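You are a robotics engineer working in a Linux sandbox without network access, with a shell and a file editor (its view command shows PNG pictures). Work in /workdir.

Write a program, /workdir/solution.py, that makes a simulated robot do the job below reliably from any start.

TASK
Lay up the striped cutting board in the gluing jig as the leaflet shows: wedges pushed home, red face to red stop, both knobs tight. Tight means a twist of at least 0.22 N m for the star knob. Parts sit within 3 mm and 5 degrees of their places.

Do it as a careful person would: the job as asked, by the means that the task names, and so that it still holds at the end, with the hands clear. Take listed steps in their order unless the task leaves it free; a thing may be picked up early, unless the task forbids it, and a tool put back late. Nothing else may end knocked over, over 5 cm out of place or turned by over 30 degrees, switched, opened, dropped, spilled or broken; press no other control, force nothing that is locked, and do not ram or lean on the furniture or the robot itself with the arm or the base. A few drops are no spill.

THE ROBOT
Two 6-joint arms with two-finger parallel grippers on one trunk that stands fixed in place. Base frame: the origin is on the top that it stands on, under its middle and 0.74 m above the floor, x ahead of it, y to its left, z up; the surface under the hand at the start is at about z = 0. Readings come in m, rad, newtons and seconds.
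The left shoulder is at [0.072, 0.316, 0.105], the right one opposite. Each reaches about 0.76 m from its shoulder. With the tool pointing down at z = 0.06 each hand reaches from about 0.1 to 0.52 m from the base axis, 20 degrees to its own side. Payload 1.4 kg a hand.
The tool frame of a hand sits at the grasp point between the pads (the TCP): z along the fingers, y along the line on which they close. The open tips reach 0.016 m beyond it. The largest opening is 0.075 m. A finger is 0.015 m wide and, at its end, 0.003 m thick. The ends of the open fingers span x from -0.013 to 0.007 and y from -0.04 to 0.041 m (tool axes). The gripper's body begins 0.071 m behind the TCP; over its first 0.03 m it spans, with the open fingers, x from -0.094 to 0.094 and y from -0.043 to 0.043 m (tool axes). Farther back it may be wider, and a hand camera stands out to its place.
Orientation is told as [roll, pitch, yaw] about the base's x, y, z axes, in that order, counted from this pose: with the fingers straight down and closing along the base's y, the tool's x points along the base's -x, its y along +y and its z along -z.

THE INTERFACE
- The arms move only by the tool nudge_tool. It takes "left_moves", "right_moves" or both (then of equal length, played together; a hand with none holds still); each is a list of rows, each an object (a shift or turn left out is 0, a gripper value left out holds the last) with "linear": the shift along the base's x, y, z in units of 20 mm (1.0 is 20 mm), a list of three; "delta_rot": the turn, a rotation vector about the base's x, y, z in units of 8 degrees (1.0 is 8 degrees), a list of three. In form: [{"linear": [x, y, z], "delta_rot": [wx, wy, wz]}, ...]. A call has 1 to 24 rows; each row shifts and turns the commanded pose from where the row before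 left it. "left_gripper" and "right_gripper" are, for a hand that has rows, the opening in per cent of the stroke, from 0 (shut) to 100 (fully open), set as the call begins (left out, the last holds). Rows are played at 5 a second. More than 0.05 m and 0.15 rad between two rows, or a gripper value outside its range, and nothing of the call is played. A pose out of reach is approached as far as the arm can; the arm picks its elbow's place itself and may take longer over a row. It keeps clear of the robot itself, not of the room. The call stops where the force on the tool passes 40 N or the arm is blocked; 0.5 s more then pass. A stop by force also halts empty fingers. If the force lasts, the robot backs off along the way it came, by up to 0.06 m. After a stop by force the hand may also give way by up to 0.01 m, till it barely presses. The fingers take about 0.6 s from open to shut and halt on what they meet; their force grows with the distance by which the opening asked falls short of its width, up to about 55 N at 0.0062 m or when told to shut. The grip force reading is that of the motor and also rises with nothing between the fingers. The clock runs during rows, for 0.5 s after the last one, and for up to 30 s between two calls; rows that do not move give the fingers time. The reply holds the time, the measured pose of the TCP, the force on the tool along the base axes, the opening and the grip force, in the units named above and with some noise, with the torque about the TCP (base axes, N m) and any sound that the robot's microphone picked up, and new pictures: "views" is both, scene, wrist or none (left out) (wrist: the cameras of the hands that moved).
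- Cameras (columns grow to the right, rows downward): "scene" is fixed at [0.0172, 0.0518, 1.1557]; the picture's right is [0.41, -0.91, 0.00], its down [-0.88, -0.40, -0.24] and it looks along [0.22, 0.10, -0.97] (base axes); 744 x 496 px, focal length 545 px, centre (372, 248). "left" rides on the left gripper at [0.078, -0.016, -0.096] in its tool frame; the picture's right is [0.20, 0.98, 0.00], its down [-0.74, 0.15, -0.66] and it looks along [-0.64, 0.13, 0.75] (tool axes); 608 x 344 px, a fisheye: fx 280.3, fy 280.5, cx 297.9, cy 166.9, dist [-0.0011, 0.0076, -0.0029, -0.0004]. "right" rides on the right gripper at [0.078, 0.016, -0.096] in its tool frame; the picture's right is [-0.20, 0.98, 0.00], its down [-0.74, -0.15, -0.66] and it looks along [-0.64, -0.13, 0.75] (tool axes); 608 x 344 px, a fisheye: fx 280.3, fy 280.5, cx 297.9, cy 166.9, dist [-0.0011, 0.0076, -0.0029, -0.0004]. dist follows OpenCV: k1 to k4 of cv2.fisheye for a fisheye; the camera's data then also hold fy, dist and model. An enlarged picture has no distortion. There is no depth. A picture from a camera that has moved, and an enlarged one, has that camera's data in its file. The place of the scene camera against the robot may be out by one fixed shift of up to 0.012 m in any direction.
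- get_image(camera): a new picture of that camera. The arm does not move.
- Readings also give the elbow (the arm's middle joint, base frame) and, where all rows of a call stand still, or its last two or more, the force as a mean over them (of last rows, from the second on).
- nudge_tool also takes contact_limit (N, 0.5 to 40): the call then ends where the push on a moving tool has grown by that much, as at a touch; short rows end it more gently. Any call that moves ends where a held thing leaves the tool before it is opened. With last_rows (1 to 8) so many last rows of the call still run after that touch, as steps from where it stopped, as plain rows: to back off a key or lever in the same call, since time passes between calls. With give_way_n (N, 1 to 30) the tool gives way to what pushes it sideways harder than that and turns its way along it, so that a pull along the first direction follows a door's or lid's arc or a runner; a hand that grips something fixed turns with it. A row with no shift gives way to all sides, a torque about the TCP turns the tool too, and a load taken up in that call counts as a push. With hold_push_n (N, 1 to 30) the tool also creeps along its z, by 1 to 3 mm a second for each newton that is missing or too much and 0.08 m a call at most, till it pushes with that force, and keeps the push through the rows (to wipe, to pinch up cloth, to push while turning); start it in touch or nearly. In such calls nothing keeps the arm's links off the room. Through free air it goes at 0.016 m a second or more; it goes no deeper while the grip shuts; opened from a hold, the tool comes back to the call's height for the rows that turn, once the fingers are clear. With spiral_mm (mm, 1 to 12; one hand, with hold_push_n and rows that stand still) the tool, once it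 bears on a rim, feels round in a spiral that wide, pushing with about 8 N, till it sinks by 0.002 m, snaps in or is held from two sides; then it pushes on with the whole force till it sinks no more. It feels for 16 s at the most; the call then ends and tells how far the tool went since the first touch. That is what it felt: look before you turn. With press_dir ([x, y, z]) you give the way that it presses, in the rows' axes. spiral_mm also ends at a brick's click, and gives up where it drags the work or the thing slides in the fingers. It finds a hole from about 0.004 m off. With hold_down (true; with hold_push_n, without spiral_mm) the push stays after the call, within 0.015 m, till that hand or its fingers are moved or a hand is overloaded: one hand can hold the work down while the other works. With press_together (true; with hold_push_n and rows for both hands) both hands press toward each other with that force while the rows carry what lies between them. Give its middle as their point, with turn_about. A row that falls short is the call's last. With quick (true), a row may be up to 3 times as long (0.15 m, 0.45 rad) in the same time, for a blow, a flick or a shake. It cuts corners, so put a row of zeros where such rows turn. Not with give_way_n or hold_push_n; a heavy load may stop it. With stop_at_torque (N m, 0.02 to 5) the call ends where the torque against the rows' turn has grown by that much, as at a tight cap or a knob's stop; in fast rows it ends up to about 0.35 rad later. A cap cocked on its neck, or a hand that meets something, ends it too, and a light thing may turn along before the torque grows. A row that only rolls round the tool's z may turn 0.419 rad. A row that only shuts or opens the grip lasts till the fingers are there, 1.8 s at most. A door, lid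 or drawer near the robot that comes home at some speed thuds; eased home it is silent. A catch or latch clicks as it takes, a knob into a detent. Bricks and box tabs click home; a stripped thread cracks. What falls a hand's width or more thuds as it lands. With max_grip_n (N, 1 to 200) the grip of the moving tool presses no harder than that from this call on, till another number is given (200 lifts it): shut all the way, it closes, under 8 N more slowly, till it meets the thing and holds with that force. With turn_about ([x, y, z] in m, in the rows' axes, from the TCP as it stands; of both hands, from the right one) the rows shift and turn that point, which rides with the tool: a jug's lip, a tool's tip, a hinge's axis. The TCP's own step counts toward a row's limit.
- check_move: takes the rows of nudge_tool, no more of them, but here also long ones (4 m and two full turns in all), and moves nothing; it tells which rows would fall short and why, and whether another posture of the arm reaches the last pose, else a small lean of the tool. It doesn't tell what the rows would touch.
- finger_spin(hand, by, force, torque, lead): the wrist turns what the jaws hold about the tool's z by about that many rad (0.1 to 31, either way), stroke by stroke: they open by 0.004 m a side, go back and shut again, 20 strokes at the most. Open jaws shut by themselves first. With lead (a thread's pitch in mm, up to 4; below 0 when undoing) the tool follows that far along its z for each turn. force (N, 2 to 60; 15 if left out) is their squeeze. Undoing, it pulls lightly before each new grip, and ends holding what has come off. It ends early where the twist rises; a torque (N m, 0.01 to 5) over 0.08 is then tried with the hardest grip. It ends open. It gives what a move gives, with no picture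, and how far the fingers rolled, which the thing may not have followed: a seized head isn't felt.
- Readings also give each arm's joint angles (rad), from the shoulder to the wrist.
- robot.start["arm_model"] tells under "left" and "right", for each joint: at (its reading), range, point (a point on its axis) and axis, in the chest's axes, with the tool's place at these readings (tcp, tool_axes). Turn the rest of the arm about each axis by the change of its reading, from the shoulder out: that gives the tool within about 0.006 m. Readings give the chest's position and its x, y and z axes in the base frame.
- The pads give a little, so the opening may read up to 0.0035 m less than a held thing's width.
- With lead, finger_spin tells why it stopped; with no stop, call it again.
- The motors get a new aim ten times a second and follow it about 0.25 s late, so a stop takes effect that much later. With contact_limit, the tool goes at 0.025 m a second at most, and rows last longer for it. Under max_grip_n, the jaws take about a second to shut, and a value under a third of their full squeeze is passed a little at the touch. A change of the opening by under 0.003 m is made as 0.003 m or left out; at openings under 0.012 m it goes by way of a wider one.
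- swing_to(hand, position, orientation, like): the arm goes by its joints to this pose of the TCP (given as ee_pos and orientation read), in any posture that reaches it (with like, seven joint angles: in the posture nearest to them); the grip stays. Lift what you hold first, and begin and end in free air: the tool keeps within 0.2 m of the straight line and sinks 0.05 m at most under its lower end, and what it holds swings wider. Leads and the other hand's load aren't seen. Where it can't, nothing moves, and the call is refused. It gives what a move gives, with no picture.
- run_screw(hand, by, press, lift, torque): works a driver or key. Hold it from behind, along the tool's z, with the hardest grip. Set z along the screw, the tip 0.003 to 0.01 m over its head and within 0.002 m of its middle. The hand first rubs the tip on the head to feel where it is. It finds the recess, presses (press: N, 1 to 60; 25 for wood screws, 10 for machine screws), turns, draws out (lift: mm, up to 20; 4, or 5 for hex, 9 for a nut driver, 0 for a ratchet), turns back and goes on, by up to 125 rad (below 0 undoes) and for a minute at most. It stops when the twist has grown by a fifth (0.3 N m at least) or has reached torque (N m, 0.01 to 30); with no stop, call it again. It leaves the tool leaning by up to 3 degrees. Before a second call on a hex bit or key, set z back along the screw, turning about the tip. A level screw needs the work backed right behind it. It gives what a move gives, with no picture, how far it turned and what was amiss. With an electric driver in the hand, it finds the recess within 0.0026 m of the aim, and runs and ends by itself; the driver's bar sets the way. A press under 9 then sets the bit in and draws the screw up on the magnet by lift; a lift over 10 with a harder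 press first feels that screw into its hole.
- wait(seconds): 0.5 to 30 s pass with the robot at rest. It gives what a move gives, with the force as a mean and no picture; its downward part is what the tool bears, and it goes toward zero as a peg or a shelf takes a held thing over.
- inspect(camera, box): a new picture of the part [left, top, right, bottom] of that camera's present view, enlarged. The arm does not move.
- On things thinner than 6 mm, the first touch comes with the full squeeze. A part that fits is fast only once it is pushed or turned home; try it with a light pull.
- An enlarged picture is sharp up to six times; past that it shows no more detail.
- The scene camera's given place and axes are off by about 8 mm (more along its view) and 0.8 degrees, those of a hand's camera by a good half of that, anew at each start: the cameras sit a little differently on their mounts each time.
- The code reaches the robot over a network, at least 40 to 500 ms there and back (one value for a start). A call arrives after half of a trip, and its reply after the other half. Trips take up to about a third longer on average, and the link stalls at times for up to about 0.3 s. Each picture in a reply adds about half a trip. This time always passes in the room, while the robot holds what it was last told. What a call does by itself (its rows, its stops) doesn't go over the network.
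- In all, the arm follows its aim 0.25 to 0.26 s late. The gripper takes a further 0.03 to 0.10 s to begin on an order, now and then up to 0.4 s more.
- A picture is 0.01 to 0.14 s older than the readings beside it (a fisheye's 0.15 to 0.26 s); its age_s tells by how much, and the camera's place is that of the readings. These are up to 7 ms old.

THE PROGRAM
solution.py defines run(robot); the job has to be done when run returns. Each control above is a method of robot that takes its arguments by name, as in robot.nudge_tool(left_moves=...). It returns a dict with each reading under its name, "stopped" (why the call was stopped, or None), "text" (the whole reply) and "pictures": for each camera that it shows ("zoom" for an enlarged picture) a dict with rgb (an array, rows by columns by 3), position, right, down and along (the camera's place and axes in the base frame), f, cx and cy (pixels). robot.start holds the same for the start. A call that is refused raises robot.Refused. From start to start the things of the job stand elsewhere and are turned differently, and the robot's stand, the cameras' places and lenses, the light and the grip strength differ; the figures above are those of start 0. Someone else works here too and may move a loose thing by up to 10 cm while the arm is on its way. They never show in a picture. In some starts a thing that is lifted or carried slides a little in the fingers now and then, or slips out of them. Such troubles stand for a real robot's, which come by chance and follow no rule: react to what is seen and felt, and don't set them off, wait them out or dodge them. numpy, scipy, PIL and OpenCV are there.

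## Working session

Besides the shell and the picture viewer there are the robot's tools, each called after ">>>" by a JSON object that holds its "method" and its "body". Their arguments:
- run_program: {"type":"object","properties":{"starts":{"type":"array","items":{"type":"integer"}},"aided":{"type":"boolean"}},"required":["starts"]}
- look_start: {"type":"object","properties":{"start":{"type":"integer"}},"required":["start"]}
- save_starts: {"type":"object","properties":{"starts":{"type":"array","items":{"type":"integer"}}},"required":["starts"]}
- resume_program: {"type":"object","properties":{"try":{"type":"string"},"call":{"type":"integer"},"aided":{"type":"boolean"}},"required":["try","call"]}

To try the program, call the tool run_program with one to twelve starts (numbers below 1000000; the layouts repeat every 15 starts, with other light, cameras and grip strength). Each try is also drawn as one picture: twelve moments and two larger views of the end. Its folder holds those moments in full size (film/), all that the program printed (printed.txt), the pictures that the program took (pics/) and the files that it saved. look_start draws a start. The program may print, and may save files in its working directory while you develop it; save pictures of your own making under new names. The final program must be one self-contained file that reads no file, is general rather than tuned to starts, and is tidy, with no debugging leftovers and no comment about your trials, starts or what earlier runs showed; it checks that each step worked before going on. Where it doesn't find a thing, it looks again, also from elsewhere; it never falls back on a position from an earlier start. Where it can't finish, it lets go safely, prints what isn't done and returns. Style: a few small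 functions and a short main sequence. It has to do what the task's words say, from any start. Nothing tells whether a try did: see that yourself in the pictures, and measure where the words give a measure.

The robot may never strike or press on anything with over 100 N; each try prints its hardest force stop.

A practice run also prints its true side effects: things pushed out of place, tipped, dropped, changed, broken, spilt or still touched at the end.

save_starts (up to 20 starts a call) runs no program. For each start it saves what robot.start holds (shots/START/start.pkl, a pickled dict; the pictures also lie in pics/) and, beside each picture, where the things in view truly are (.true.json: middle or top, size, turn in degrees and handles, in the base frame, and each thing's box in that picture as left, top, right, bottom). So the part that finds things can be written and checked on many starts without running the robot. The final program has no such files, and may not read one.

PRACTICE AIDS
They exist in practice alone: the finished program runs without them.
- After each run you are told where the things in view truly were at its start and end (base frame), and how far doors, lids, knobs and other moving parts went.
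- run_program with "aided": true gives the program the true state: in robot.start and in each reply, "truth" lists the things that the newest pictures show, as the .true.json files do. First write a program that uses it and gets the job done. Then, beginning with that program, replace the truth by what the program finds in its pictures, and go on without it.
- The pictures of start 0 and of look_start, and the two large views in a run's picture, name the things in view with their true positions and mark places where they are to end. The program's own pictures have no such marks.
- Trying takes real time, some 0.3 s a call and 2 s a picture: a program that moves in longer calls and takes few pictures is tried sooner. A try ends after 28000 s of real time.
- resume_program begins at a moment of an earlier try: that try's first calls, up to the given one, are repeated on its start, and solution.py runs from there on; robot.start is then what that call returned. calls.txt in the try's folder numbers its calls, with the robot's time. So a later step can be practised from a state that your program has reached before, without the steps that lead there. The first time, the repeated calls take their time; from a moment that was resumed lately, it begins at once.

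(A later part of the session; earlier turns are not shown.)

```bash
cd /workdir; wc -l src/*.py; cat src/c1.py src/c2.py
```

```text
  212 src/c1.py
  381 src/c2.py
  163 src/c3.py
  181 src/c4.py
  572 src/c5.py
 1509 total
"""Lay up the striped cutting board in its gluing jig.

Lengths are in mm, angles in rad, and a pose is a 4 x 4 matrix.  The hand cameras find every thing by its
colours and edges.  One Kalman filter holds both where the things are and how far each arm's readings are
off, so every picture also makes the arms more exact.
"""
import collections
import contextlib
import copy
import functools
import itertools

import cv2
import numpy as np
from scipy.linalg import block_diag
from scipy.spatial import ConvexHull
from scipy.spatial.transform import Rotation

inv, norm, DEG = np.linalg.inv, np.linalg.norm, np.pi / 180
RANDOM = np.random.default_rng(0)


class Trouble(Exception):
    """A step did not work."""


# ---------------------------------------------------------------- geometry

def pose(x=0, y=0, z=0, rx=0, ry=0, rz=0):
    T = np.eye(4)
    T[:3, :3], T[:3, 3] = cv2.Rodrigues(np.array([rx, ry, rz], float))[0], (x, y, z)
    return T


def poses(rows):
    T = np.tile(np.eye(4), (len(rows), 1, 1))
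    T[:, :3, :3], T[:, :3, 3] = Rotation.from_rotvec(rows[:, 3:]).as_matrix(), rows[:, :3]
    return T


def twist(T):
    """The six numbers that pose() turns into T."""
    return np.concatenate([T[:3, 3], cv2.Rodrigues(T[:3, :3])[0][:, 0]])


def apply(T, points):
    return points @ T[:3, :3].T + T[:3, 3]


def between(A, B, share):
    T = A @ pose(0, 0, 0, *share * twist(inv(A) @ B)[3:])
    T[:3, 3] += share * (B - A)[:3, 3]
    return T


def apart(A, B):
    """The distance and the angle between two poses."""
    step = twist(inv(A) @ B)
    return np.array([norm(step[:3]), norm(step[3:])])


def unit(v):
    return v / np.maximum(norm(v, axis=-1, keepdims=True), 1e-9)


def box(xs, ys, zs):
    return list(itertools.product(xs, ys, zs))


def drum(x, y, radius, zs, sides=16):
    return [(x + radius * np.cos(a), y + radius * np.sin(a), z) for a in np.arange(sides) * 2 * np.pi / sides for z in zs]


class Shape:
    """A union of convex solids, each given as (colour, corners); later solids paint over earlier ones."""

    def __init__(self, *solids):
        self.hulls = [ConvexHull(np.array(corners, float)) for _, corners in solids]
        self.colours = np.array([colour for colour, _ in solids])
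        faces = [np.unique(hull.equations.round(6), axis=0) for hull in self.hulls]
        self.planes, self.firsts = np.concatenate(faces), np.cumsum([0] + [len(f) for f in faces[:-1]])
        self.corners = np.concatenate([hull.points for hull in self.hulls])
        self.low, self.high = self.corners.min(0), self.corners.max(0)
        self.middle, self.size = (self.low + self.high) / 2, norm(self.high - self.low)
        self.long = self.high[0] > 5 * self.high[1]
        self.mark = 'brass' if 'brass' in self.colours else self.colours[0]

    def distances(self, points):
        """How far each point lies at least outside each solid."""
        return np.maximum.reduceat(points @ self.planes[:, :3].T + self.planes[:, 3], self.firsts, axis=1)

    def hides(self, eye, points, margin=.3):
        slope = (points - eye) @ self.planes[:, :3].T
        t = -(self.planes[:, :3] @ eye + self.planes[:, 3] + margin) / np.where(abs(slope) < 1e-9, 1e-9, slope)
        enter = np.maximum.reduceat(np.where(slope < 0, t, 0), self.firsts, axis=1)
        leave = np.minimum.reduceat(np.where(slope >= 0, t, 1), self.firsts, axis=1)
        return (enter.clip(0) < leave.clip(None, 1)).any(1)

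    def edges(self):
        """Points along the edges: place, direction, both faces' normals, solid, edge number, count on that edge."""
        rows = []
        for solid, hull in enumerate(self.hulls):
            for i, k in itertools.product(range(len(hull.simplices)), range(3)):
                j = hull.neighbors[i, k]
                n1, n2 = hull.equations[[i, j], :3]
                if j > i and n1 @ n2 < .9999:
                    a, b = hull.points[np.delete(hull.simplices[i], k)]
                    steps, number = int(norm(b - a) / 1.5) + 1, len(rows)
                    rows += [(a + (b - a) * (s + .5) / steps, unit(b - a), n1, n2, solid, number, s - steps // 2)
                             for s in range(steps)]
        columns = [np.array(column) for column in zip(*rows)]
        depth, solid = self.distances(columns[0]), columns[4]
        twin = (self.colours == self.colours[solid, None]) & (np.arange(len(self.hulls)) != solid[:, None])
        keep = ~(depth < np.where(twin, .05, -.05)).any(1) & (self.colours[solid] != 'unseen')
        return [column[keep] for column in columns]

    def skin(self):
        """Points strewn over the bare surface: place, normal, colour."""
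        rows = []
        for solid, hull in enumerate(self.hulls):
            a, b, c = hull.points[hull.simplices].transpose(1, 0, 2)
            area = norm(np.cross(b - a, c - a), axis=1)
            face = RANDOM.choice(len(area), int(np.clip(hull.area / 60, 100, 2000)), p=area / area.sum())
            places = (RANDOM.dirichlet([1, 1, 1], len(face))[..., None] * hull.points[hull.simplices[face]]).sum(1)
            depth = self.distances(places)
            keep = (depth[:, :solid] > -.01).all(1) & (depth[:, solid + 1:] > .01).all(1)
            rows += [(p, n, self.colours[solid]) for p, n in zip(places[keep], hull.equations[face[keep], :3])]
        return [np.array(column) for column in zip(*rows)]

    def feelers(self):
        """Points that stand for the whole shape in a test for room."""
        if self.size > 1000:
            return self.corners
        return np.concatenate([self.corners, self.edges[0][self.edges[6] % 8 == 0], self.skin[0][::8]])


def clearance(movers, obstacles, least=25):
    """The least distance between two lists of (shape, pose), counted up to least."""
    for (a, A), (b, B) in itertools.product(movers, obstacles):
        if norm(apply(A, a.middle) - apply(B, b.middle)) < (a.size + b.size) / 2 + least:
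            for one, other, T in ((a, b, inv(B) @ A), (b, a, inv(A) @ B)):
                points = apply(T, one.feelers)
                near = points[((points > other.low - least) & (points < other.high + least)).all(1)]
                least = min(least, other.distances(near).min()) if len(near) else least
    return least


# ---------------------------------------------------------------- the things
# A part's frame lies under its middle, and the fingers close along its y.  The jig's frame lies on the bench
# under the middle of the fence's inner face, with x toward the fence.

STRIPS = {'cherry': 28, 'maple': 18, 'walnut': 30, 'padauk': 14}
LAY_UP = ['cherry', 'maple', 'walnut', 'padauk', 'maple', 'cherry']
PLATE, STRIP_TOP, CAUL_TOP, STUD_TOP = 18, 48, 73, 100
RAIL_Y, STOP_Y, STUD_X, HOLE_X = 120.7, 78, (14.7, -188.3), 101.5

SHAPES = {wood: Shape((wood, box((-120, 120), (-w / 2, w / 2), (0, 30)))) for wood, w in STRIPS.items()}
SHAPES['caul'] = Shape(('oak', box((-119.5, 119.5), (-16.15, 16.15), (0, 25))),
                       *[('hole', drum(x, 0, 5.2, (-.1, 25.1))) for x in (-HOLE_X, HOLE_X)])
SHAPES['wedge'] = Shape(('beech', box((-10.9, 19), (-15, 15), (0,)) + box((-19, 19), (-15, 15), (64.8,))),
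                        ('red', box((-11, -10), (-14.9, 14.9), (0,)) + box((-19.1, -11), (-14.9, 14.9), (64.9,))))
LOBE = np.array([(0, 0, 13.6), (0, 0, 24.2)] + [(r * s * np.cos(a * DEG), side * r * s * np.sin(a * DEG), z) for side in (1, -1)
                                              for a, r in ((4, 20), (11, 19.1), (30, 16.9)) for s, z in ((1, 13.6), (1, 22.2), (.85, 24.2))])
SHAPES['knob'] = Shape(('black', drum(0, 0, 10.1, (-.2, 13.7))), *[('black', apply(pose(rz=k * np.pi / 3), LOBE)) for k in range(6)],
                       ('brass', drum(0, 0, 6.9, (-.3, 24.3))), ('bore', drum(0, 0, 4, (-.4, 24.4))))
SHAPES['jig'] = Shape(
    ('white', box((-208, 29.7), (-140, 140), (1, PLATE))), ('pine', box((0, 29.7), (-140, 140), (PLATE, 46.4))),
    ('pine', box((-203.8, -174), (-15.5, 15.5), (PLATE, 46.2))),
    *[('pine', box((-125.6, 0), (s * RAIL_Y, s * 139.8), (PLATE, 28))) for s in (1, -1)],
    *[('red', box((-206, -164.6), (y - 22, y + 22), (PLATE,)) + box((-206, -169.1), (y - 22, y + 22), (54.5,)))
      for y in (STOP_Y, -STOP_Y)],
    *[('steel', drum(x, 0, 4, (46, STUD_TOP - 1), 12) + drum(x, 0, 3, (STUD_TOP,), 12)) for x in STUD_X])
SHAPES['leaflet'] = Shape(('white', box((-96, -94), (-210, 210), (0,)) + box((46, 48), (-210, 210), (266,))),
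                          ('unseen', box((-93, 96), (-200, 200), (0,)) + box((39,), (-200, 200), (245,))))
SHAPES['tub'] = Shape(('white', drum(0, 0, 52, (0, 84))), ('orange', drum(0, 0, 59, (84, 93))),
                      ('white', drum(0, 0, 43, (92, 93.1))))
BENCH = Shape(('grey', box((-1500, 1500), (-1500, 1500), (-300, 0))))
WALL = Shape(('white', box((280, 400), (-1500, 1500), (0, 900))))
MAST = Shape(('black', drum(0, 0, 47, (0, 95))), ('black', drum(0, 0, 25, (95,)) + drum(-130, 0, 60, (600,))))

FINGER = [(13.7, 7, -5.25, -.45, 2), (-14.4, 8.15, -30.4, .57, 6.3), (-50, 9.2, -59.9, 2.5, 20.6), (-56.5, 6.15, -75.4, 2.9, 24.2)]
TIP = 15


@functools.cache
def fingers(gap):
    """Both fingers in the tool's frame; a row of FINGER is a section: z, front x, back x, inner y, outer y."""
    cuts = [[box(row[1:3], (s * (gap / 2 + row[3]), s * (gap / 2 + row[4])), row[:1]) for row in FINGER] for s in (1, -1)]
    return Shape(*[('black', a + b) for side in cuts for a, b in zip(side, side[1:])])


@functools.cache
def palm(gap):
    return Shape(*[('black', box((-92, 7), (s * (gap / 2 + 2), s * (gap / 2 + 25)), (-70, -56))) for s in (1, -1)],
                 ('black', box((-92, 7), (-46, 46), (-84, -62))), ('black', drum(-44, 0, 28, (-200, -80), 8)))


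@functools.cache
def camera_mount(sign):
    return Shape(('black', box((74, 102), (-18 * sign - 14, -18 * sign + 14), (-122, -94)) + box((-20,), (-15, 15), (-170, -130))))


def hand(gap, sign):
    return [fingers(round(gap)), palm(round(gap)), camera_mount(sign)]


LIMBS = [Shape(('white', corners)) for corners in (
    drum(0, 0, 45, (-105, 30), 8), drum(0, 0, 42, (-30, 295), 8),
    box((-30, 275), (-38, 38), (25, 95)) + box((-30, 30), (-38, 38), (-30,)), box((-35, 35), (-40, 40), (-105, 30)))]


# ---------------------------------------------------------------- what is known

class Filter:
    """An iterated Kalman filter whose state grows as unknowns are added."""

    def __init__(self):
        self.x, self.P = np.zeros(0), np.zeros((0, 0))

    def add(self, spread):
        self.x, self.P = np.r_[self.x, np.zeros(len(spread))], block_diag(self.P, np.diag(np.square(spread)))
        return np.arange(len(self.x) - len(spread), len(self.x))

    def renew(self, index, spread, keep=0.):
        """Forget what is known of these unknowns, but for the share to keep."""
        self.x[index] *= keep
        self.P[index] *= keep
        self.P[:, index] *= keep
        self.P[index, index] += (1 - keep ** 2) * np.square(spread)

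    def slope(self, function, index):
        value = function()
        H = np.zeros((len(value), len(self.x)))
        for i in index:
            self.x[i] += 1e-3
            H[:, i] = (function() - value) / 1e-3
            self.x[i] -= 1e-3
        return value, H

    def update(self, misfit, index):
        """Take in that misfit() is zero, give or take one; tells how surprising that is."""
        before = self.x.copy()
        for _ in range(2):
            value, H = self.slope(misfit, index)
            news, weight = value + H @ (before - self.x), inv(H @ self.P @ H.T + np.eye(len(value)))
            gain = self.P @ H.T @ weight
            self.x = before - gain @ news
        self.P = self.P - gain @ H @ self.P
        self.P = (self.P + self.P.T) / 2
        return np.sqrt(news @ weight @ news)


class Thing:
    """Something whose pose is estimated: in the room, or in the frame of the arm or the jig that holds it."""

    def __init__(self, filter_, kind, shape=None):
        self.filter, self.kind, self.shape = filter_, kind, shape or SHAPES[kind]
        self.index, self.guess, self.holder, self.place = filter_.add(np.zeros(6)), None, None, None

    def put(self, T, spread, holder=None):
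        self.guess, self.holder = T, holder
        self.filter.renew(self.index, spread)

    def remember(self):
        """A function that takes back all that is learnt from now on."""
        saved = self.filter.x.copy(), self.filter.P.copy(), self.guess, self.holder

        def forget():
            self.filter.x, self.filter.P, self.guess, self.holder = saved
        return forget

    @property
    def local(self):
        return self.guess @ pose(*self.filter.x[self.index])

    @property
    def T(self):
        return self.holder.T @ self.local if self.holder else self.local

    @property
    def middle(self):
        return apply(self.T, self.shape.middle)


# ---------------------------------------------------------------- the arms' build

LINKS = [(2, (0, 0, 0)), (1, (20, 0, 0)), (1, (0, 0, 264)), (1, (245, 0, 60)), (0, (0, 0, -74)), (2, (0, 0, 0))]
DOWN = pose(ry=np.pi)
FLANGE = pose(-44, 0, -166.3) @ DOWN
LOWEST = np.array([-2.58, -1.53, -.96, -3.106, -1.535, -2.059])
HIGHEST = np.array([2.58, 2.05, 1.483, -.035, 1.535, 2.059])
SAG = np.array([0, .01, .02, .13, .13, 0])


def chain(base, q):
    """The frames of the six joints and of the tool."""
    frames = [base]
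    for (axis, offset), angle in zip(LINKS, q):
        frames.append(frames[-1] @ pose(*offset, *np.eye(3)[axis] * angle))
    return frames[1:] + [frames[-1] @ FLANGE]


def joints(base, T):
    """The joint angles that put the tool at T, or None."""
    W = inv(base) @ T @ inv(FLANGE)
    heading = np.arctan2(W[1, 3], W[0, 3])
    W = pose(rz=-heading) @ W
    pitch, roll, yaw = np.arctan2(W[0, 2], W[2, 2]), -np.arcsin(W[1, 2].clip(-1, 1)), np.arctan2(W[1, 0], W[1, 1])
    r, z = W[0, 3] - 20 + 74 * np.sin(pitch), W[2, 3] + 74 * np.cos(pitch)
    upper, fore = 264, np.hypot(245, 60)
    cosine = (r * r + z * z - upper ** 2 - fore ** 2) / (2 * upper * fore)
    if abs(cosine) > 1:
        return None
    bend = np.arccos(cosine)
    shoulder = np.arctan2(r, z) - np.arctan2(fore * np.sin(bend), upper + fore * cosine)
    elbow = bend - np.arctan2(245, 60)
    return np.array([heading, shoulder, elbow, pitch - shoulder - elbow, roll, yaw])


class Linkage:
    """An arm's geometry, with the estimated errors of its joint readings, its base and its camera's mount."""
    SLACK = np.full(6, .0025)

    def __init__(self, filter_, side):
        self.filter, self.side, self.sign = filter_, side, 1 if side == 'left' else -1
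        self.base, self.q, self.slack_at = pose(60, 300 * self.sign, 105), None, np.zeros(6)
        along, right = unit(np.array([-.6431, .1332 * self.sign, .7541])), unit(np.array([.2028 * self.sign, .9792, 0]))
< truncated lines 337-371 >
... true = joints(self.base @ pose(*self.filter.x[self.foot]), T)
        if true is None or (true < LOWEST - .15).any() or (true > HIGHEST + .15).any():
            return None
        q = true - self.error(true - self.filter.x[self.offset])
        return q if (q > LOWEST + margin).all() and (q < HIGHEST - margin).all() else None


# ---------------------------------------------------------------- seeing

# log(red / green), log(green / blue) and the range of log(green), each counted from the bench top's
COLOURS = {'cherry': (.49, .47, -.9, 0), 'maple': (.09, .21, -.3, .65), 'walnut': (.22, .19, -1.4, -.25),
           'padauk': (.86, .15, -1.5, -.4), 'oak': (.24, .41, -.8, .25), 'beech': (.3, .4, -.8, .35),
           'pine': (.16, .24, -.2, .5), 'red': (.98, .11, -1.3, -.3), 'white': (.03, .05, .35, .8),
           'black': (.03, .04, -2.5, -.38), 'brass': (.14, .5, -1, .5), 'orange': (.56, .76, -.5, .2),
           'hole': (.35, .6, -2.5, -.45)}


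class Picture:
    """A hand camera's picture, with the arm's readings at that moment."""

    def __init__(self, arm, data):
        self.arm, self.q, self.gap = arm, arm.q, round(arm.gap, 1)
        self.rgb = cv2.GaussianBlur(data['rgb'].astype(np.float32), (0, 0), .7)
        self.focal, self.centre = (float(data['f']), float(data['fy'])), (float(data['cx']), float(data['cy']))
        self.bend = [float(k) for k in data['dist']]
        self.mask_hand(hand(self.gap, arm.sign)[:2])

    def camera(self):
        return self.arm.tool(self.q) @ self.arm.lens()

    def view(self, thing):
        """The thing's pose as the camera sees it."""
        return inv(self.arm.lens()) @ thing.local if thing.holder is self.arm else inv(self.camera()) @ thing.T

    def unknowns(self, thing):
        """The filter's unknowns on which the view of a thing depends."""
        return np.unique(np.r_[self.arm.index, thing.index, (thing.holder or thing).index])

    def project(self, points):
        x, y, z = np.moveaxis(points, -1, 0)
        r = np.sqrt(x * x + y * y) + 1e-9
        angle = np.minimum(np.arctan2(r, z), 1.6)
        (k1, k2, k3, k4), a = self.bend, angle * angle
        scale = angle * (1 + a * (k1 + a * (k2 + a * (k3 + a * k4)))) / r
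        return np.stack([x * scale * self.focal[0] + self.centre[0], y * scale * self.focal[1] + self.centre[1]], -1)

    def mask_hand(self, shapes):
        self.clear = np.zeros(self.rgb.shape[:2], np.uint8)
        cv2.circle(self.clear, np.int32(self.centre), int(self.focal[0] * 1.09), 1, -1)
        for hull in (hull for shape in shapes for hull in shape.hulls):
            ends = apply(inv(self.arm.lens()), hull.points[hull.simplices[:, :2]])
            pixels = self.project(np.linspace(ends[:, 0], ends[:, 1], 5).reshape(-1, 3))
            cv2.fillConvexPoly(self.clear, cv2.convexHull(pixels.round().astype(np.int32)), 0)
        self.clear = cv2.erode(self.clear, np.ones((7, 7)), borderValue=0)

    def at(self, image, pixels):
        u, v = np.moveaxis(pixels + .5, -1, 0).astype(int)
        return image[v.clip(0, image.shape[0] - 1), u.clip(0, image.shape[1] - 1)]

    def tints(self):
        """The pixels' colours, counted from the bench top's, which is a lighter grey than the fingers."""
        red, green, blue = cv2.split(np.log(self.rgb + 4))
        tints = np.dstack([red - green, green - blue, green])
        on_fingers = self.project(apply(inv(self.arm.lens()), fingers(round(self.gap)).skin[0]))
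        bench = np.median(self.at(tints, on_fingers), axis=0) + (-.04, -.03, .95)
        greys = tints[(self.clear > 0) & (abs(tints - bench) < (.08, .08, .35)).all(2)]
        tints -= np.median(np.r_[greys, np.tile(bench, (3000, 1))], axis=0)
        tints[self.rgb[..., 2] > 250] = COLOURS['white'][:3]
        return tints

    @functools.lru_cache(40)
    def likeness(self, colour, blur=0):
        """How much each pixel looks like this colour, from 0 to 1; or the most within so many pixels."""
        if blur:
            return cv2.dilate(self.likeness(colour), np.ones((2 * blur + 1, 2 * blur + 1)))
        (a, b, darkest, lightest), (x, y, light), off = COLOURS[colour], cv2.split(self.tints), 0
        red, green, blue = np.moveaxis((self.rgb < 250) | (self.rgb[..., 2:] > 250), -1, 0)
        for miss, if_below, if_above in (((x - a) / (.05 + .2 * a), red, green), ((y - b) / (.06 + .17 * b), green, blue),
                                         ((light - light.clip(darkest, lightest)) / .12, green, True)):
            off = off + miss * miss * np.where(miss < 0, if_below, if_above)  # a burnt-out channel may be any brighter
        return np.where(self.clear, 1 / (1 + off * off), .4).astype(np.float32)

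    def paint_scores(self, shape, trials, count):
        """For each pose: how well the faces have their colours, and the pixels just outside do not."""
        views = (inv(self.camera()) @ trials).astype(np.float32)
        eyes = -np.einsum('kji,kj->ki', views[:, :3, :3], views[:, :3, 3])
        facing = lambda points, normals: eyes @ normals.T - (points * normals).sum(1)
        pixels = lambda points: self.project(points.astype(np.float32) @ views[:, :3, :3].transpose(0, 2, 1) + views[:, None, :3, 3])
        score, (spots, normals, colours), (rim, _, n1, n2, solid, _, _) = 1, shape.skin, shape.edges
        names = [name for name in dict.fromkeys(shape.colours) if name in COLOURS]
        for name in names:
            i = RANDOM.choice(np.flatnonzero((colours == name) & (normals @ trials[:, 2, :3].mean(0) > -.9)), count)
            j = RANDOM.choice(np.flatnonzero(shape.colours[solid] == name), count)
            inner = facing(spots[i], normals[i]).clip(0)
            outer = (facing(rim[j], n1[j]) > 0) != (facing(rim[j], n2[j]) > 0)
            own = (self.at(self.likeness(name), pixels(spots[i])) * inner).sum(1) / (inner.sum(1) + 1e-6)
            beside = pixels(rim[j] + (3 + np.ptp(rim) / 100) * (n1[j] + n2[j]))
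            spill = (self.at(self.likeness(name), beside) * (.4 + .6 * self.at(self.clear, beside)) * outer).sum(1) / (outer.sum(1) + 1)
            score = score * ((own - spill).clip(0) + .02) ** ((2 if name == names[0] else 1) / (len(names) + 1))
        return score

    def shows(self, points, view, blockers):
        """Which of these points of a thing lie in the picture with nothing before them."""
        shown = self.at(self.clear, self.project(apply(view, points))) > 0
        for shape, its_view, margin in blockers:
            shown[shown] = ~shape.hides(inv(its_view)[:3, 3], apply(inv(its_view) @ view, points[shown]), margin)
        return shown

    def outline(self, shape, view, blockers):
        """The edge points that should show: their places, directions and weights, and which lie on a rim."""
        places, along, n1, n2, _, number, count = shape.edges
        eye = inv(view)[:3, 3]
        rays, scale = unit(eye - places), self.focal[0] / norm(eye - places, axis=1)
        first, second = [(rays * n).sum(1) * scale for n in (n1, n2)]
        rim, crease = first * second < 0, (np.minimum(first, second) > .2) & ((n1 * n2).sum(1) < .7)
        i = np.flatnonzero((rim | crease) & (count % np.ceil(2.5 / scale) == 0))
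        i = i[self.shows(places[i], view, [(shape, view, .3), *blockers])]
        return places[i], along[i], 1 / np.sqrt(1 + np.bincount(number[i])[number[i]] / 4), rim[i]

    def profiles(self, places, along, view, reach, worth=None):
        """How strong an edge is across each point, and how a small move of the thing shifts that point."""
        pixels = self.project(apply(view, places))
        tangent = unit(self.project(apply(view, places + along * .01)) - pixels)
        normal = tangent @ [[0, 1], [-1, 0]]
        moves = [pose(*row) for row in np.eye(6) * 1e-4]
        slope = np.array([((self.project(apply(view @ M, places)) - pixels) * normal).sum(1) for M in moves]).T / 1e-4
        line = pixels[:, None] + np.arange(-reach - .5, reach + .6, .5)[:, None] * normal[:, None]
        colour = sum(cv2.remap(self.rgb, (line + s * tangent[:, None]).astype(np.float32), None, cv2.INTER_LINEAR)
                     for s in (-1.5, 0, 1.5)) / 3
        change = norm(colour[:, 2:] - colour[:, :-2], axis=2) / (colour.mean((1, 2))[:, None] + 40)
        return change * self.at(self.clear if worth is None else worth, line[:, 1:-1]), slope

    def coarse_fit(self, shape, places, along, view, spread):
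        """The move of the thing, within its spread, that lays the most of its outline on edges of its colours."""
        slope = self.profiles(places, along, view, 1)[1]
        reach = int(np.clip(3 * np.sqrt(((slope @ spread) * slope).sum(1)).max(), 4, 50))
        own = np.max([self.likeness(name, 2) for name in set(shape.colours) & set(COLOURS)], axis=0)
        change = self.profiles(places, along, view, reach, self.clear * (.1 + .9 * own))[0]
        change, root = change / (change + .08), np.linalg.cholesky(spread + 1e-10 * np.eye(6))
        trials = RANDOM.normal(size=(1000, 6))
        for blur in np.geomspace(reach / 3, 1, 7):
            smooth = cv2.GaussianBlur(change, (0, 1), blur) - cv2.GaussianBlur(change, (0, 1), 3 * blur + 3)
            columns = (2 * (trials @ (slope @ root).T + reach) + .5).astype(int).clip(0, 4 * reach)
            scores = smooth[np.arange(len(places)), columns].mean(1) - .002 * (trials ** 2).sum(1)
            best = trials[np.argsort(-scores)[:40]]
            trials = RANDOM.multivariate_normal(best.mean(0), 1.5 * np.cov(best.T) + 1e-4 * np.eye(6), 1000)
            trials[:40] = best
        return root @ best[0]

    def slide(self, shape, view, spread, blockers):
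        """The shift of a long part along its length that puts its ends where its edges and its colour end."""
        spine = np.array(box(np.arange(-270, 270), (0,), shape.high[2:]))
        pixels, lengths = self.project(apply(view, spine)), spine[:, 0]
        shown, chroma = self.shows(spine, view, blockers), self.at(self.tints, pixels)[:, :2]
        own = np.median(chroma[shown & (abs(lengths) < 90)], axis=0) if (shown & (abs(lengths) < 90)).any() else 0
        alike = (1 / (1 + (norm(chroma - own, axis=1) / .11) ** 4) - .5) * shown * norm(np.gradient(pixels, axis=0), axis=1)

        def score(shift):
            places, along, _, rim = self.outline(shape, view @ pose(shift), blockers)
            change = self.profiles(places, along, view @ pose(shift), 1)[0].max(1) if len(places) else np.zeros(0)
            edges = ((change / (change + .05) - .5) * np.where(rim, 1, .4)).sum()
            return edges + .4 * alike[abs(lengths - shift) < shape.high[0]].sum() - (shift / spread) ** 2 / 2
        rough = max(np.arange(-1, 1, 6 / min(3 * spread, 150)) * min(3 * spread, 150), key=score)
        return max(rough + np.arange(-12, 12, 1.2), key=score)

    def fit(self, shape, expected, spread, blockers):
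        """Fit the outline: the view found, equations for a further move, and the share of the rim that shows."""
        view, rows, lengthwise = expected, None, spread[0, 0] ** .5 * shape.long
        narrow = np.diag([3 / max(lengthwise, 3), 1, 1, 1, 1, 1])
        for turn, reach in enumerate((None, 3, 2, 3, 2, 2)):
            if turn == 3 and lengthwise > 3:
                view = view @ pose(self.slide(shape, view, lengthwise, blockers))
            places, along, weight, rim = self.outline(shape, view, blockers)
            if rim.sum() < 8:
                return view, rows, None
            if reach is None:
                view = view @ pose(*self.coarse_fit(shape, places, along, view, narrow @ spread @ narrow))
                continue
            change, slope = self.profiles(places, along, view, reach)
            left, middle, right = change[:, :-2], change[:, 1:-1], change[:, 2:]
            offsets = np.arange(-reach + .5, reach, .5)
            peaks = middle * (middle >= left) * (middle > right)
            pick = np.arange(len(places)), (peaks * np.exp(-(offsets / reach) ** 2)).argmax(1)
            shift = offsets[pick[1]] + (left - right)[pick] / np.minimum((left - 2 * middle + right)[pick], -1e-6) / 4
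            weight, step = weight * (peaks[pick] > .03) / .5, np.zeros(6)
            prior = inv(spread + 1e-10 * np.eye(6))
            for _ in range(4):
                robust = weight / np.sqrt(1 + ((shift - slope @ step) / (reach * .3)) ** 2) ** 1.5
                rows = np.c_[slope, shift] * robust[:, None]
                step = np.linalg.solve(rows[:, :6].T @ rows[:, :6] + prior,
                                       rows[:, :6].T @ rows[:, 6] - prior @ twist(inv(expected) @ view))
            view = view @ pose(*step)
            rows[:, 6] -= rows[:, :6] @ step
        return view, np.linalg.qr(rows, mode='r')[:6], ((abs(shift - slope @ step) < 1) & (weight > 0))[rim].mean()

    def measure(self, thing, others=(), least=.55):
        """Learn from a thing's edges where it and the camera are; False if it isn't there, None if it is hidden."""
        self.arm.loosen(self.q)
        filter_, index, expected = thing.filter, self.unknowns(thing), self.view(thing)
        H = filter_.slope(lambda: twist(inv(expected) @ self.view(thing)), index)[1]
        blockers = [(other.shape, self.view(other), -.5 if thing.kind == 'jig' else .7) for other in others if other is not thing]
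        view, rows, self.share = self.fit(thing.shape, expected, H @ filter_.P @ H.T, blockers)
        if self.share is None or self.share < least:
            return None if self.share is None else False
        filter_.update(lambda: rows[:, :6] @ twist(inv(view) @ self.view(thing)) - rows[:, 6], index)
        return True


def search(pictures, shape, trials, free, count):
    """The poses, with their scores, in which a shape best explains the colours; each grows out of one of the
    trials, which are frames at the shape's middle, by moves along and about the free axes."""
    def best(frames, samples, number):
        scores = np.mean([picture.paint_scores(shape, frames @ pose(*-shape.middle), samples) for picture in pictures], axis=0)
        order = np.argsort(-scores)[:number]
        return frames[order], scores[order]

    found, extent = [], shape.high - shape.low
    scale = np.r_[1, 1, 1, 2 / np.sqrt(extent @ extent - extent ** 2)] * free
    trials = best(best(trials, 12, 2000)[0], 60, 400)[0] if len(trials) else trials
    while len(trials) and len(found) < count:
        frames = trials[:1]
        for spread in np.geomspace(9, 1.3, 4 if sum(free) < 6 else 9):
            moves = poses(RANDOM.normal(size=(120, 6)) * spread * scale)
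            frames, scores = best(frames[RANDOM.integers(len(frames), size=120)] @ moves, 150, 6)
        T = frames[0] @ pose(*np.mean([twist(inv(frames[0]) @ F) for F in frames], axis=0)) @ pose(*-shape.middle)
        found.append((scores[0], T))
        trials = trials[1:][shape.distances(apply(inv(T), trials[1:, :3, 3])).min(1) > 12]
    return found
```

```bash
cd /workdir; sed -n 118,166p src/c2.py; cat src/c3.py src/c4.py
```

```text
        along, right = unit(np.array([-.6431, .1332 * self.sign, .7541])), unit(np.array([.2028 * self.sign, .9792, 0]))
        self.mount = pose(78.2, -16.2 * self.sign, -96)
        self.mount[:3, :3] = np.c_[right, np.cross(along, right), along]
        self.offset, self.slack = filter_.add([.01, .015, .045, .045, .03, .04]), filter_.add(self.SLACK)
        self.sag, self.foot = filter_.add([0, .02, .04, .05, .07, 0]), filter_.add([12, 8, 6, .008, .018, .005])
        self.seat = filter_.add([7, 7, 7, .006, .006, .006])
        self.index = np.r_[self.offset, self.slack, self.sag, self.foot, self.seat]

    def loosen(self, q):
        """The errors that no model covers hold only near the posture in which they were seen."""
        self.filter.renew(self.slack, self.SLACK, np.exp(-norm(q - self.slack_at) / .6))
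        self.slack_at = q

    def error(self, q):
        """What has to be added to the joint readings q."""
        x, frames = self.filter.x, np.array(chain(self.base, q))
        axes = np.array([frame[:3, axis] for frame, (axis, _) in zip(frames, LINKS)])
        lever = (apply(frames[-1], np.array([-40, 0, -100])) - frames[:-1, :3, 3]) / 1000
        return x[self.offset] + x[self.slack] + (SAG + x[self.sag]) * (axes[:, 1] * lever[:, 0] - axes[:, 0] * lever[:, 1])

    def frames(self, q=None):
        q = self.q if q is None else q
        return chain(self.base @ pose(*self.filter.x[self.foot]), q + self.error(q))

    def tool(self, q=None):
        return self.frames(q)[-1]

    T = property(tool)

    def lens(self):
        """The camera's pose in the tool's frame."""
        return self.mount @ pose(*self.filter.x[self.seat])

    def solve(self, T, margin=.03):
        """The joint readings at which the tool is truly at T, or None if that is not within the limits."""
        true = joints(self.base @ pose(*self.filter.x[self.foot]), T)
        if true is None or (true < LOWEST - .15).any() or (true > HIGHEST + .15).any():
            return None
        q = true - self.error(true - self.filter.x[self.offset])
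        return q if (q > LOWEST + margin).all() and (q < HIGHEST - margin).all() else None


# ---------------------------------------------------------------- seeing

# log(red / green), log(green / blue) and the range of log(green), each counted from the bench top's
COLOURS = {'cherry': (.49, .47, -.9, 0), 'maple': (.09, .21, -.3, .65), 'walnut': (.22, .19, -1.4, -.25),
           'padauk': (.86, .15, -1.5, -.4), 'oak': (.24, .41, -.8, .25), 'beech': (.3, .4, -.8, .35),
           'pine': (.16, .24, -.2, .5), 'red': (.98, .11, -1.3, -.3), 'white': (.03, .05, .35, .8),
           'black': (.03, .04, -2.5, -.38), 'brass': (.14, .5, -1, .5), 'orange': (.56, .76, -.5, .2),


# ---------------------------------------------------------------- the room

WANTED = {'jig': 1, 'walnut': 1, 'caul': 1, 'leaflet': 1, 'padauk': 1, 'maple': 2, 'cherry': 2, 'tub': 1, 'wedge': 2, 'knob': 2}
SYMMETRY = {'jig': 1, 'leaflet': 1, 'wedge': 1, 'knob': 6, 'tub': 16}


def likenesses(kind, T):
    """All the poses in which a thing looks just as it does at T."""
    turns, middle = SYMMETRY.get(kind, 2), pose(z=SHAPES[kind].middle[2])
    rolls = 4 if kind == 'walnut' else 1 + SHAPES[kind].long
    return [T @ middle @ pose(rx=2 * np.pi * i / rolls) @ pose(rz=2 * np.pi * k / turns) @ inv(middle)
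            for i in range(rolls) for k in range(turns)]


def grid(centre, radius, step, heights):
    steps = np.arange(-radius, radius + 1, step)
    places = np.stack(np.meshgrid(steps, steps, heights), -1).reshape(-1, 3)
    return places[norm(places[:, :2], axis=1) <= radius] + (*centre[:2], 0)


class Room:
    """The things on the bench, as far as they have been seen."""

    def __init__(self, robot):
        self.filter, self.things, self.fitted = Filter(), [], []
        self.wall, self.mast = Thing(self.filter, 'wall', WALL), Thing(self.filter, 'mast', MAST)
        self.mast.put(pose(), np.zeros(6))
        self.left, self.right = self.arms = [Arm(robot, self, side) for side in ('left', 'right')]

    def all(self, kind):
        return [thing for thing in self.things if thing.kind == kind]

    @property
    def jig(self):
        return self.all('jig')[0]

    def loose(self, kind):
        """The parts of a kind that are not fitted yet; if none has been seen, one whose place is unknown."""
        if all(part in self.fitted for part in self.all(kind)):
            self.things.append(Thing(self.filter, kind))
            self.things[-1].put(pose(300, 0, -1000), np.zeros(6))
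        return [part for part in self.all(kind) if part not in self.fitted]

    def fixtures(self):
        if not self.all('jig'):
            return [self.mast]
        self.wall.put(self.jig.T, np.zeros(6))
        return [self.mast, self.wall]

    def bare(self, picture, points, but=None):
        """Which of these points are neither in nor behind a known thing."""
        eye, free = picture.camera()[:3, 3], np.ones(len(points), bool)
        known = [(thing.shape, thing.T) for thing in self.things + self.fixtures() if thing is not but]
        for shape, T in known + [(LIMBS[0], arm.base) for arm in self.arms]:
            free[free] = ~shape.hides(apply(inv(T), eye), apply(inv(T), points[free]), -3)
        return free

    def votes(self, pictures, thing, colour, points, blur):
        """How many of the pictures show this colour of a thing at each point, and how many show another."""
        pixels = [picture.project(apply(inv(picture.camera()), points)) for picture in pictures]
        alike = np.array([p.at(p.likeness(colour, blur), u) > .45 for p, u in zip(pictures, pixels)])
        shown = np.array([p.at(p.clear, u) > 0 for p, u in zip(pictures, pixels)]) & alike.any(0)
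        for picture, row in zip(pictures, shown):
            row[row] = self.bare(picture, points[row], thing)
        return (shown & alike).sum(0), (shown & ~alike).sum(0)

    def sightings(self, picture, thing, centre, radius):
        """Where around a place the colours of one picture speak for an upright thing: (score, pose)."""
        shape, large = thing.shape, thing.shape.size > 300
        places = grid(centre, radius, 20 if large else 9, [20 if large else 1.4 * shape.middle[2]])
        masked = picture.at(picture.clear, picture.project(apply(inv(picture.camera()), places))) == 0
        places = places[(self.votes([picture], thing, shape.mark, places, 3)[0] > 0) | (masked & large)]
        turns = np.arange(0, 2 * np.pi, np.clip(25 / shape.size, .12, .5))
        turns = twist(self.jig.T)[5] + np.arange(-.2, .21, .1) if thing.kind == 'leaflet' else turns
        rows = RANDOM.permutation([(x, y, shape.middle[2], 0, 0, turn) for x, y, _ in places for turn in turns])[:60000]
        return search([picture], shape, poses(rows), (1, 1, 0, 0, 0, 1), 2) if len(rows) else []

    def seek(self, pictures, thing, centre, radius, least, afresh=True):
        """Look for an upright thing by its colours, and believe the best sighting whose edges agree."""
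        sightings, size = [], thing.shape.size
        for picture in pictures:
            for score, T in self.sightings(picture, thing, centre, radius):
                view, middle = inv(picture.camera()) @ T, apply(T, thing.shape.middle[None])
                yes, no = self.votes([p for p in pictures if p.arm is picture.arm], thing, thing.shape.mark, middle, 9)
                trust = 1 if size > 300 else (yes[0] + .4 + .6 * yes.any()) / (yes[0] + no[0] + 1) * min(1, 550 / norm(view[:3, 3]))
                sightings += [(score * trust, picture, view)] * int(self.bare(picture, middle, thing)[0])
        sightings = sorted([found for found in sightings if found[0] >= least], key=lambda found: -found[0])
        for share, (score, picture, view) in itertools.product((.8, .55) if thing.kind == 'leaflet' else (.55,), sightings):
            self.note('seek' if afresh else 'again', picture, thing, score, picture.camera() @ view)
            picture.arm.loosen(picture.q)
            forget = thing.remember()
            if afresh:
                thing.put(picture.camera() @ view, (100, 100, .3, .003, .003, 1))
            view = min(likenesses(thing.kind, view), key=lambda U: norm(twist(inv(U) @ picture.view(thing))[3:]))
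            error = 50 if thing.shape.long else 3 + size / 70, 3 + size / 100, .3 if thing.kind == 'knob' else .03 + 8 / size
            surprise = self.filter.update(lambda: twist(inv(view) @ picture.view(thing))[[0, 1, 5]] / error, picture.unknowns(thing))
            if surprise < 5 and picture.measure(thing, self.things, share):
                return True
            self.note('fail', picture, thing, surprise, picture.camera() @ view)
            forget()
        return False

    def agreement(self, pictures, part, T):
        """Measure a part near T in all the pictures; tells how well their edges bear that out, from 0 to 1."""
        others = [(thing.shape, thing.T) for thing in self.things if thing is not part]
        part.put(T, np.r_[4 if part.shape.long else 2, 2, 2, 4 / (part.shape.high - part.shape.low)[[2, 0, 0]]])
        shares = [picture.share for picture in pictures if picture.measure(part, self.things) is not None]
        apart_ = all(shape.distances(apply(inv(U), part.middle[None])).min() > 3 for shape, U in others)
        borne = -5 < apply(part.T, part.shape.corners)[:, 2].min() < 5 or -8 < clearance([(part.shape, part.T)], others) < 5
        return apart_ * borne * sum(shares) / (len(shares) + .4)

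    def hunt(self, pictures, part, centre, radius):
        """Look for a part that may lie anyhow and on anything, where several pictures agree."""
        places = grid(centre, radius, 7, np.arange(7, 100, 7))
        yes, no = self.votes(pictures, part, part.shape.colours[0], places, 1)
        places, weights = places[yes > 2 * no], (yes - 2 * no)[yes > 2 * no] ** 3
        sightings, results = search(pictures, part.shape, (part.T @ pose(*part.shape.middle))[None], np.ones(6), 1), []
        for _ in range(4 if len(places) else 0):
            centres = RANDOM.choice(places, 20000, p=weights / weights.sum())
            trials = poses(np.c_[centres, Rotation.random(20000, random_state=RANDOM).as_rotvec()])
            sightings += search(pictures, part.shape, trials, np.ones(6), 2)
        for score, T in sightings:
            forget = part.remember()
            share = self.agreement(pictures, part, T)
            self.note('hunt', pictures[0], part, score, part.T, share)
            results += [(score * share ** 3, part.T)] * int(share > .55 and score > .15)
            forget()
        return bool(results) and self.agreement(pictures, part, max(results, key=lambda result: result[0])[1]) > 0

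    def follow(self, picture, thing):
        """Measure a known thing again, by way of its colours if the camera's place is still in doubt."""
        expected = picture.view(thing)
        H = self.filter.slope(lambda: twist(inv(expected) @ picture.view(thing))[:2], picture.unknowns(thing))[1]
        doubt = np.sqrt(np.trace(H @ self.filter.P @ H.T))
        if doubt > 12:
            return self.seek([picture], thing, thing.middle, 3 * doubt, .65 if thing.kind in STRIPS else .5, afresh=False)
        return picture.measure(thing, self.things)

    def discover(self, pictures, kinds):
        """Find what is still wanted of these kinds."""
        for kind in kinds:
            while len(self.all(kind)) < WANTED[kind] and (kind == 'jig' or self.all('jig')):
                thing = Thing(self.filter, kind)
                centre = (300, 0) if kind == 'jig' else apply(self.jig.T, np.array([180 if kind == 'leaflet' else -90, 0, 0]))
                if not self.seek(pictures, thing, centre, 70 if kind == 'leaflet' else 650, .25):
                    break
                self.things.append(thing)
                for picture in pictures:
                    self.follow(picture, thing)
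                    if kind == 'caul':
                        self.follow(picture, self.jig)

    def refresh(self, picture, but=None):
        """Measure all that is near in this picture, and follow up loose things that have been moved."""
        for thing in self.things:
            if thing is not but and thing.kind != 'leaflet' and not thing.holder and norm(picture.view(thing)[:3, 3]) < 450:
                if self.follow(picture, thing) is False and thing.kind != 'jig' and thing not in self.fitted:
                    self.seek([picture], thing, thing.middle, 120, .6)

    def note(self, *a):
        pass


# ---------------------------------------------------------------- moving

def lookout(heading, turn):
    """A high posture in which the hand's camera looks straight down."""
    return np.array([heading, -.1, -.1, -.1, .7 * turn, -1.9 * turn])


class Arm(Linkage):
    """An arm that goes to true poses, leading its joints by as much as friction holds them back."""
    STIFFNESS = np.array([80, 80, 80, 20, 10, 10]) * 1000

    def __init__(self, robot, room, side):
        super().__init__(room.filter, side)
        self.robot, self.room, self.held = robot, room, None
        self.read(robot.start)
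        self.aim = self.goal = self.parked = self.q

    @property
    def other(self):
        return self.room.arms[self.side == 'left']

    def read(self, reply):
        self.reply, j, s = reply, reply[f'{self.side}_joint angles'], self.sign
        self.q = np.array([-s * j[0], j[1], j[3] - np.pi / 2, j[4] - np.pi / 2, s * (j[5] - np.pi / 2), s * j[6]])
        self.gap, self.moment = reply[f'{self.side}_finger_gap'] * 1000, reply[f'{self.side}_moment'][2]
        return reply

    def nudge(self, rows, **options):
        try:
            return self.read(self.robot.nudge_tool(**{f'{self.side}_moves': rows}, **options))
        except self.robot.Refused as refusal:
            raise Trouble(f'a move was refused: {refusal}') from refusal

    def grip(self, gap):
        self.nudge([{}] * 5, **{f'{self.side}_gripper': float(np.clip(gap / .75, 0, 100))})

    def look(self):
        return Picture(self, self.nudge([{}], views='wrist')['pictures'][self.side])

    def relax(self):
        """Command the pose in which the arm is: it stops pressing, and its command is known exactly again."""
        self.goal, reading = self.q, lambda name: self.reply[f'{self.side}_{name}']
        try:
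            self.read(self.robot.swing_to(hand=self.side, position=reading('ee_pos'), orientation=reading('orientation'),
                                          like=reading('joint angles')))
            self.aim = self.goal
        except self.robot.Refused:
            self.command([self.goal], 30)

    def command(self, aims, step):
        """Lead the command through these joint positions, in rows of at most step."""
        way = [chain(self.base, self.aim)[-1]]
        for aim in aims:
            count = int(max(*apart(way[-1], chain(self.base, aim)[-1]) / (step, .13), *abs(aim - self.aim) / .11)) + 1
            way += [chain(self.base, q)[-1] for q in np.linspace(self.aim, aim, count + 1)[1:]]
            self.aim = aim
        rows = [{'linear': list((B - A)[:3, 3] / 20), 'delta_rot': list(twist(B @ inv(A))[3:] / (8 * DEG))}
                for A, B in zip(way, way[1:])] + [{}] * 2
        for first in range(0, len(rows), 24):
            stopped = self.nudge(rows[first:first + 24])['stopped']
            if stopped or self.dropped():
                self.aim = self.goal = self.q
                raise Trouble(f'the {self.held.kind} has slipped out' if self.dropped() else f'the {self.side} arm {stopped}')

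    def dropped(self):
        return self.held and self.gap < 8

    def lag(self, q, way):
        """How far friction, which grows with the reach, and the load keep the joints from their command."""
        frames = chain(pose(), q)
        reach = norm((frames[4] + .6 * frames[2])[:2, 3]) / 500
        lag = (way * (.2, .15 + 1.1 * reach, .8, .57, .65, .6) - (0, .15, .12, 0, 0, 0)) * DEG
        if self.held:
            middle, weight = apply(frames[-1] @ self.held.local, self.held.shape.middle), 6.4e-6 * self.held.shape.hulls[0].volume
            lag += [np.cross(middle - T[:3, 3], (0, 0, weight)) @ T[:3, axis] for T, (axis, _) in zip(frames, LINKS)] / self.STIFFNESS
        return lag

    def lead(self, path, step):
        """Bring the joints along this path."""
        aims, ahead = [], self.aim - self.goal
        for q in path:
            change, self.goal = q - self.goal, q
            short = self.lag(q, np.sign(change)) - ahead
            ahead = ahead + short * (1 - np.exp(-abs(change) / np.where(short * change > 0, .2 * DEG, 2 * DEG)))
            aims.append(np.clip(q + ahead, LOWEST, HIGHEST))
        self.command(aims, step)

    def move(self, *targets, step=8):
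        """Go straight to each of these poses in turn."""
        path = []
        for A, B in zip([self.tool(self.goal), *targets], targets):
            count = int(max(apart(A, B) / (step, step / 300))) + 1
            path += [self.solve(between(A, B, (k + 1) / count), -.05) for k in range(count)]
        if any(q is None for q in path):
            raise Trouble(f'a move is out of reach for the {self.side} arm')
        self.lead(path, 30)

    def settle(self, T, shifts, turns=(1, 1, 1), at=np.eye(4), tries=12):
        """Go to a pose in free air, and correct it until the frame at, which rides with the tool, misses its place
        by no more than these shifts (mm) and turns (degrees)."""
        tolerance = np.r_[shifts, np.multiply(turns, DEG)]
        if apart(self.tool(self.goal), T) @ (1, 100) > .1:
            self.move(T)
        for attempt in range(tries):
            miss = twist(inv(self.tool() @ at) @ T @ at)
            better = self.solve(self.tool() @ at @ pose(*miss * (abs(miss) > tolerance / 2)) @ inv(at), -.1)
            if better is None or (abs(miss) < tolerance * max(1, attempt / 5)).all():
                break
            self.command([self.aim + (better - self.q).clip(-DEG, DEG)], 30)

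    def body(self, q, gap=None):
        """The arm's limbs, then its hand, as (shape, pose)."""
        frames = self.frames(q)
        return list(zip(LIMBS, frames)) + [(shape, frames[-1]) for shape in hand(self.gap if gap is None else gap, self.sign)]

    def obstacles(self, but=()):
        things = [thing for thing in self.room.things + self.room.fixtures() if thing not in (self.held, *but)]
        return [(thing.shape, thing.T) for thing in things] + self.other.body(self.other.parked)

    def leeway(self, q, obstacles, gap=None, load=(), least=25):
        """How far the arm, with the (shape, pose in the tool) that it carries, is from touching anything."""
        body = self.body(q, gap)
        front = body[4:] + [(shape, body[-1][1] @ local) for shape, local in load]
        return clearance(front, body[:2], clearance(body[2:4] + front, obstacles, least))

    def route(self, goal):
        """Joint positions from here to the goal, past all that is known."""
        others = self.other.body(self.other.q) + [(BENCH, pose())]
        load = [(self.held.shape, self.held.local)] if self.held else []
        leeway = functools.partial(self.leeway, obstacles=self.obstacles() + others, load=load, least=18)
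        ends = [(q, leeway(q)) for q in (self.goal, goal)]
        for attempt in range(600):
            spread, vias = min(attempt / 60, 1) * (1 + attempt / 500), []
            for share in (RANDOM.uniform(0, .4), RANDOM.uniform(.6, 1)):
                shift = spread * RANDOM.normal((0, -.2, -.05, 0, 0, 0), (.2, .2, .25, .2, .1, .5))
                shift[3] -= shift[1] + shift[2]
                vias.append(np.clip(self.goal + share * (goal - self.goal) + shift, LOWEST + .05, HIGHEST - .05))
            path = [q for a, b in zip([self.goal, *vias], [*vias, goal])
                    for q in np.linspace(a, b, int(norm((b - a) * (1.5, 1.5, 1, .7, .6, .5)) / .08) + 2)[1:]]
            if all(leeway(q) > min(17, *[room - 1 + 40 * norm(q - end) for end, room in ends])
                   for q in RANDOM.permutation(path)):
                return [*vias, goal]
        raise Trouble(f'the {self.side} arm finds no free way')

    def travel(self, goal):
        """Go by a free way to a posture or a pose."""
        goal = goal if goal.ndim == 1 else self.solve(goal, 0)
        if goal is None:
            raise Trouble(f'a place is out of reach for the {self.side} arm')
        if norm(goal - self.goal) > .01:
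            self.relax()
            self.lead(self.route(goal), 35)

    def above(self, T, height):
        """A pose this much higher than T, leaning outward and drawn back as far as the reach demands."""
        x, y = unit((T - self.base)[:2, 3])
        for back, lean in itertools.product(np.array([0, .3, -.3, .6, -.6, 1]) * height, np.arange(0, .6, .05)):
            U = pose(*T[:3, 3] + (-x * back, -y * back, height), y * lean, -x * lean) @ pose(*-T[:3, 3]) @ T
            if self.solve(U, .04) is not None:
                return U
        return pose(z=height) @ T

    def rise(self, height):
        targets = [self.above(self.tool(self.goal), z) for z in (min(height, 35), height)]
        self.move(*[T for T in targets if self.solve(T, 0) is not None], step=10)

    def first_free(self, targets, obstacles, gap=None):
        """The number of the first of these poses that is within reach and leaves room."""
        for number, T in enumerate(targets):
            q = self.solve(T, .04)
            if q is not None and self.leeway(q, obstacles, gap) > 5:
                return number
        raise Trouble(f'there is no room for the {self.side} hand')

    def park(self):
        """Go to a high posture at the arm's own side."""
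        postures = [lookout(self.sign * heading, self.sign) for heading in (.7, .3, 0, -.3, -.6)]
        self.parked = next((q for q in postures if self.leeway(q, self.obstacles(), least=80) > 60), postures[-1])
        self.travel(self.parked)
```

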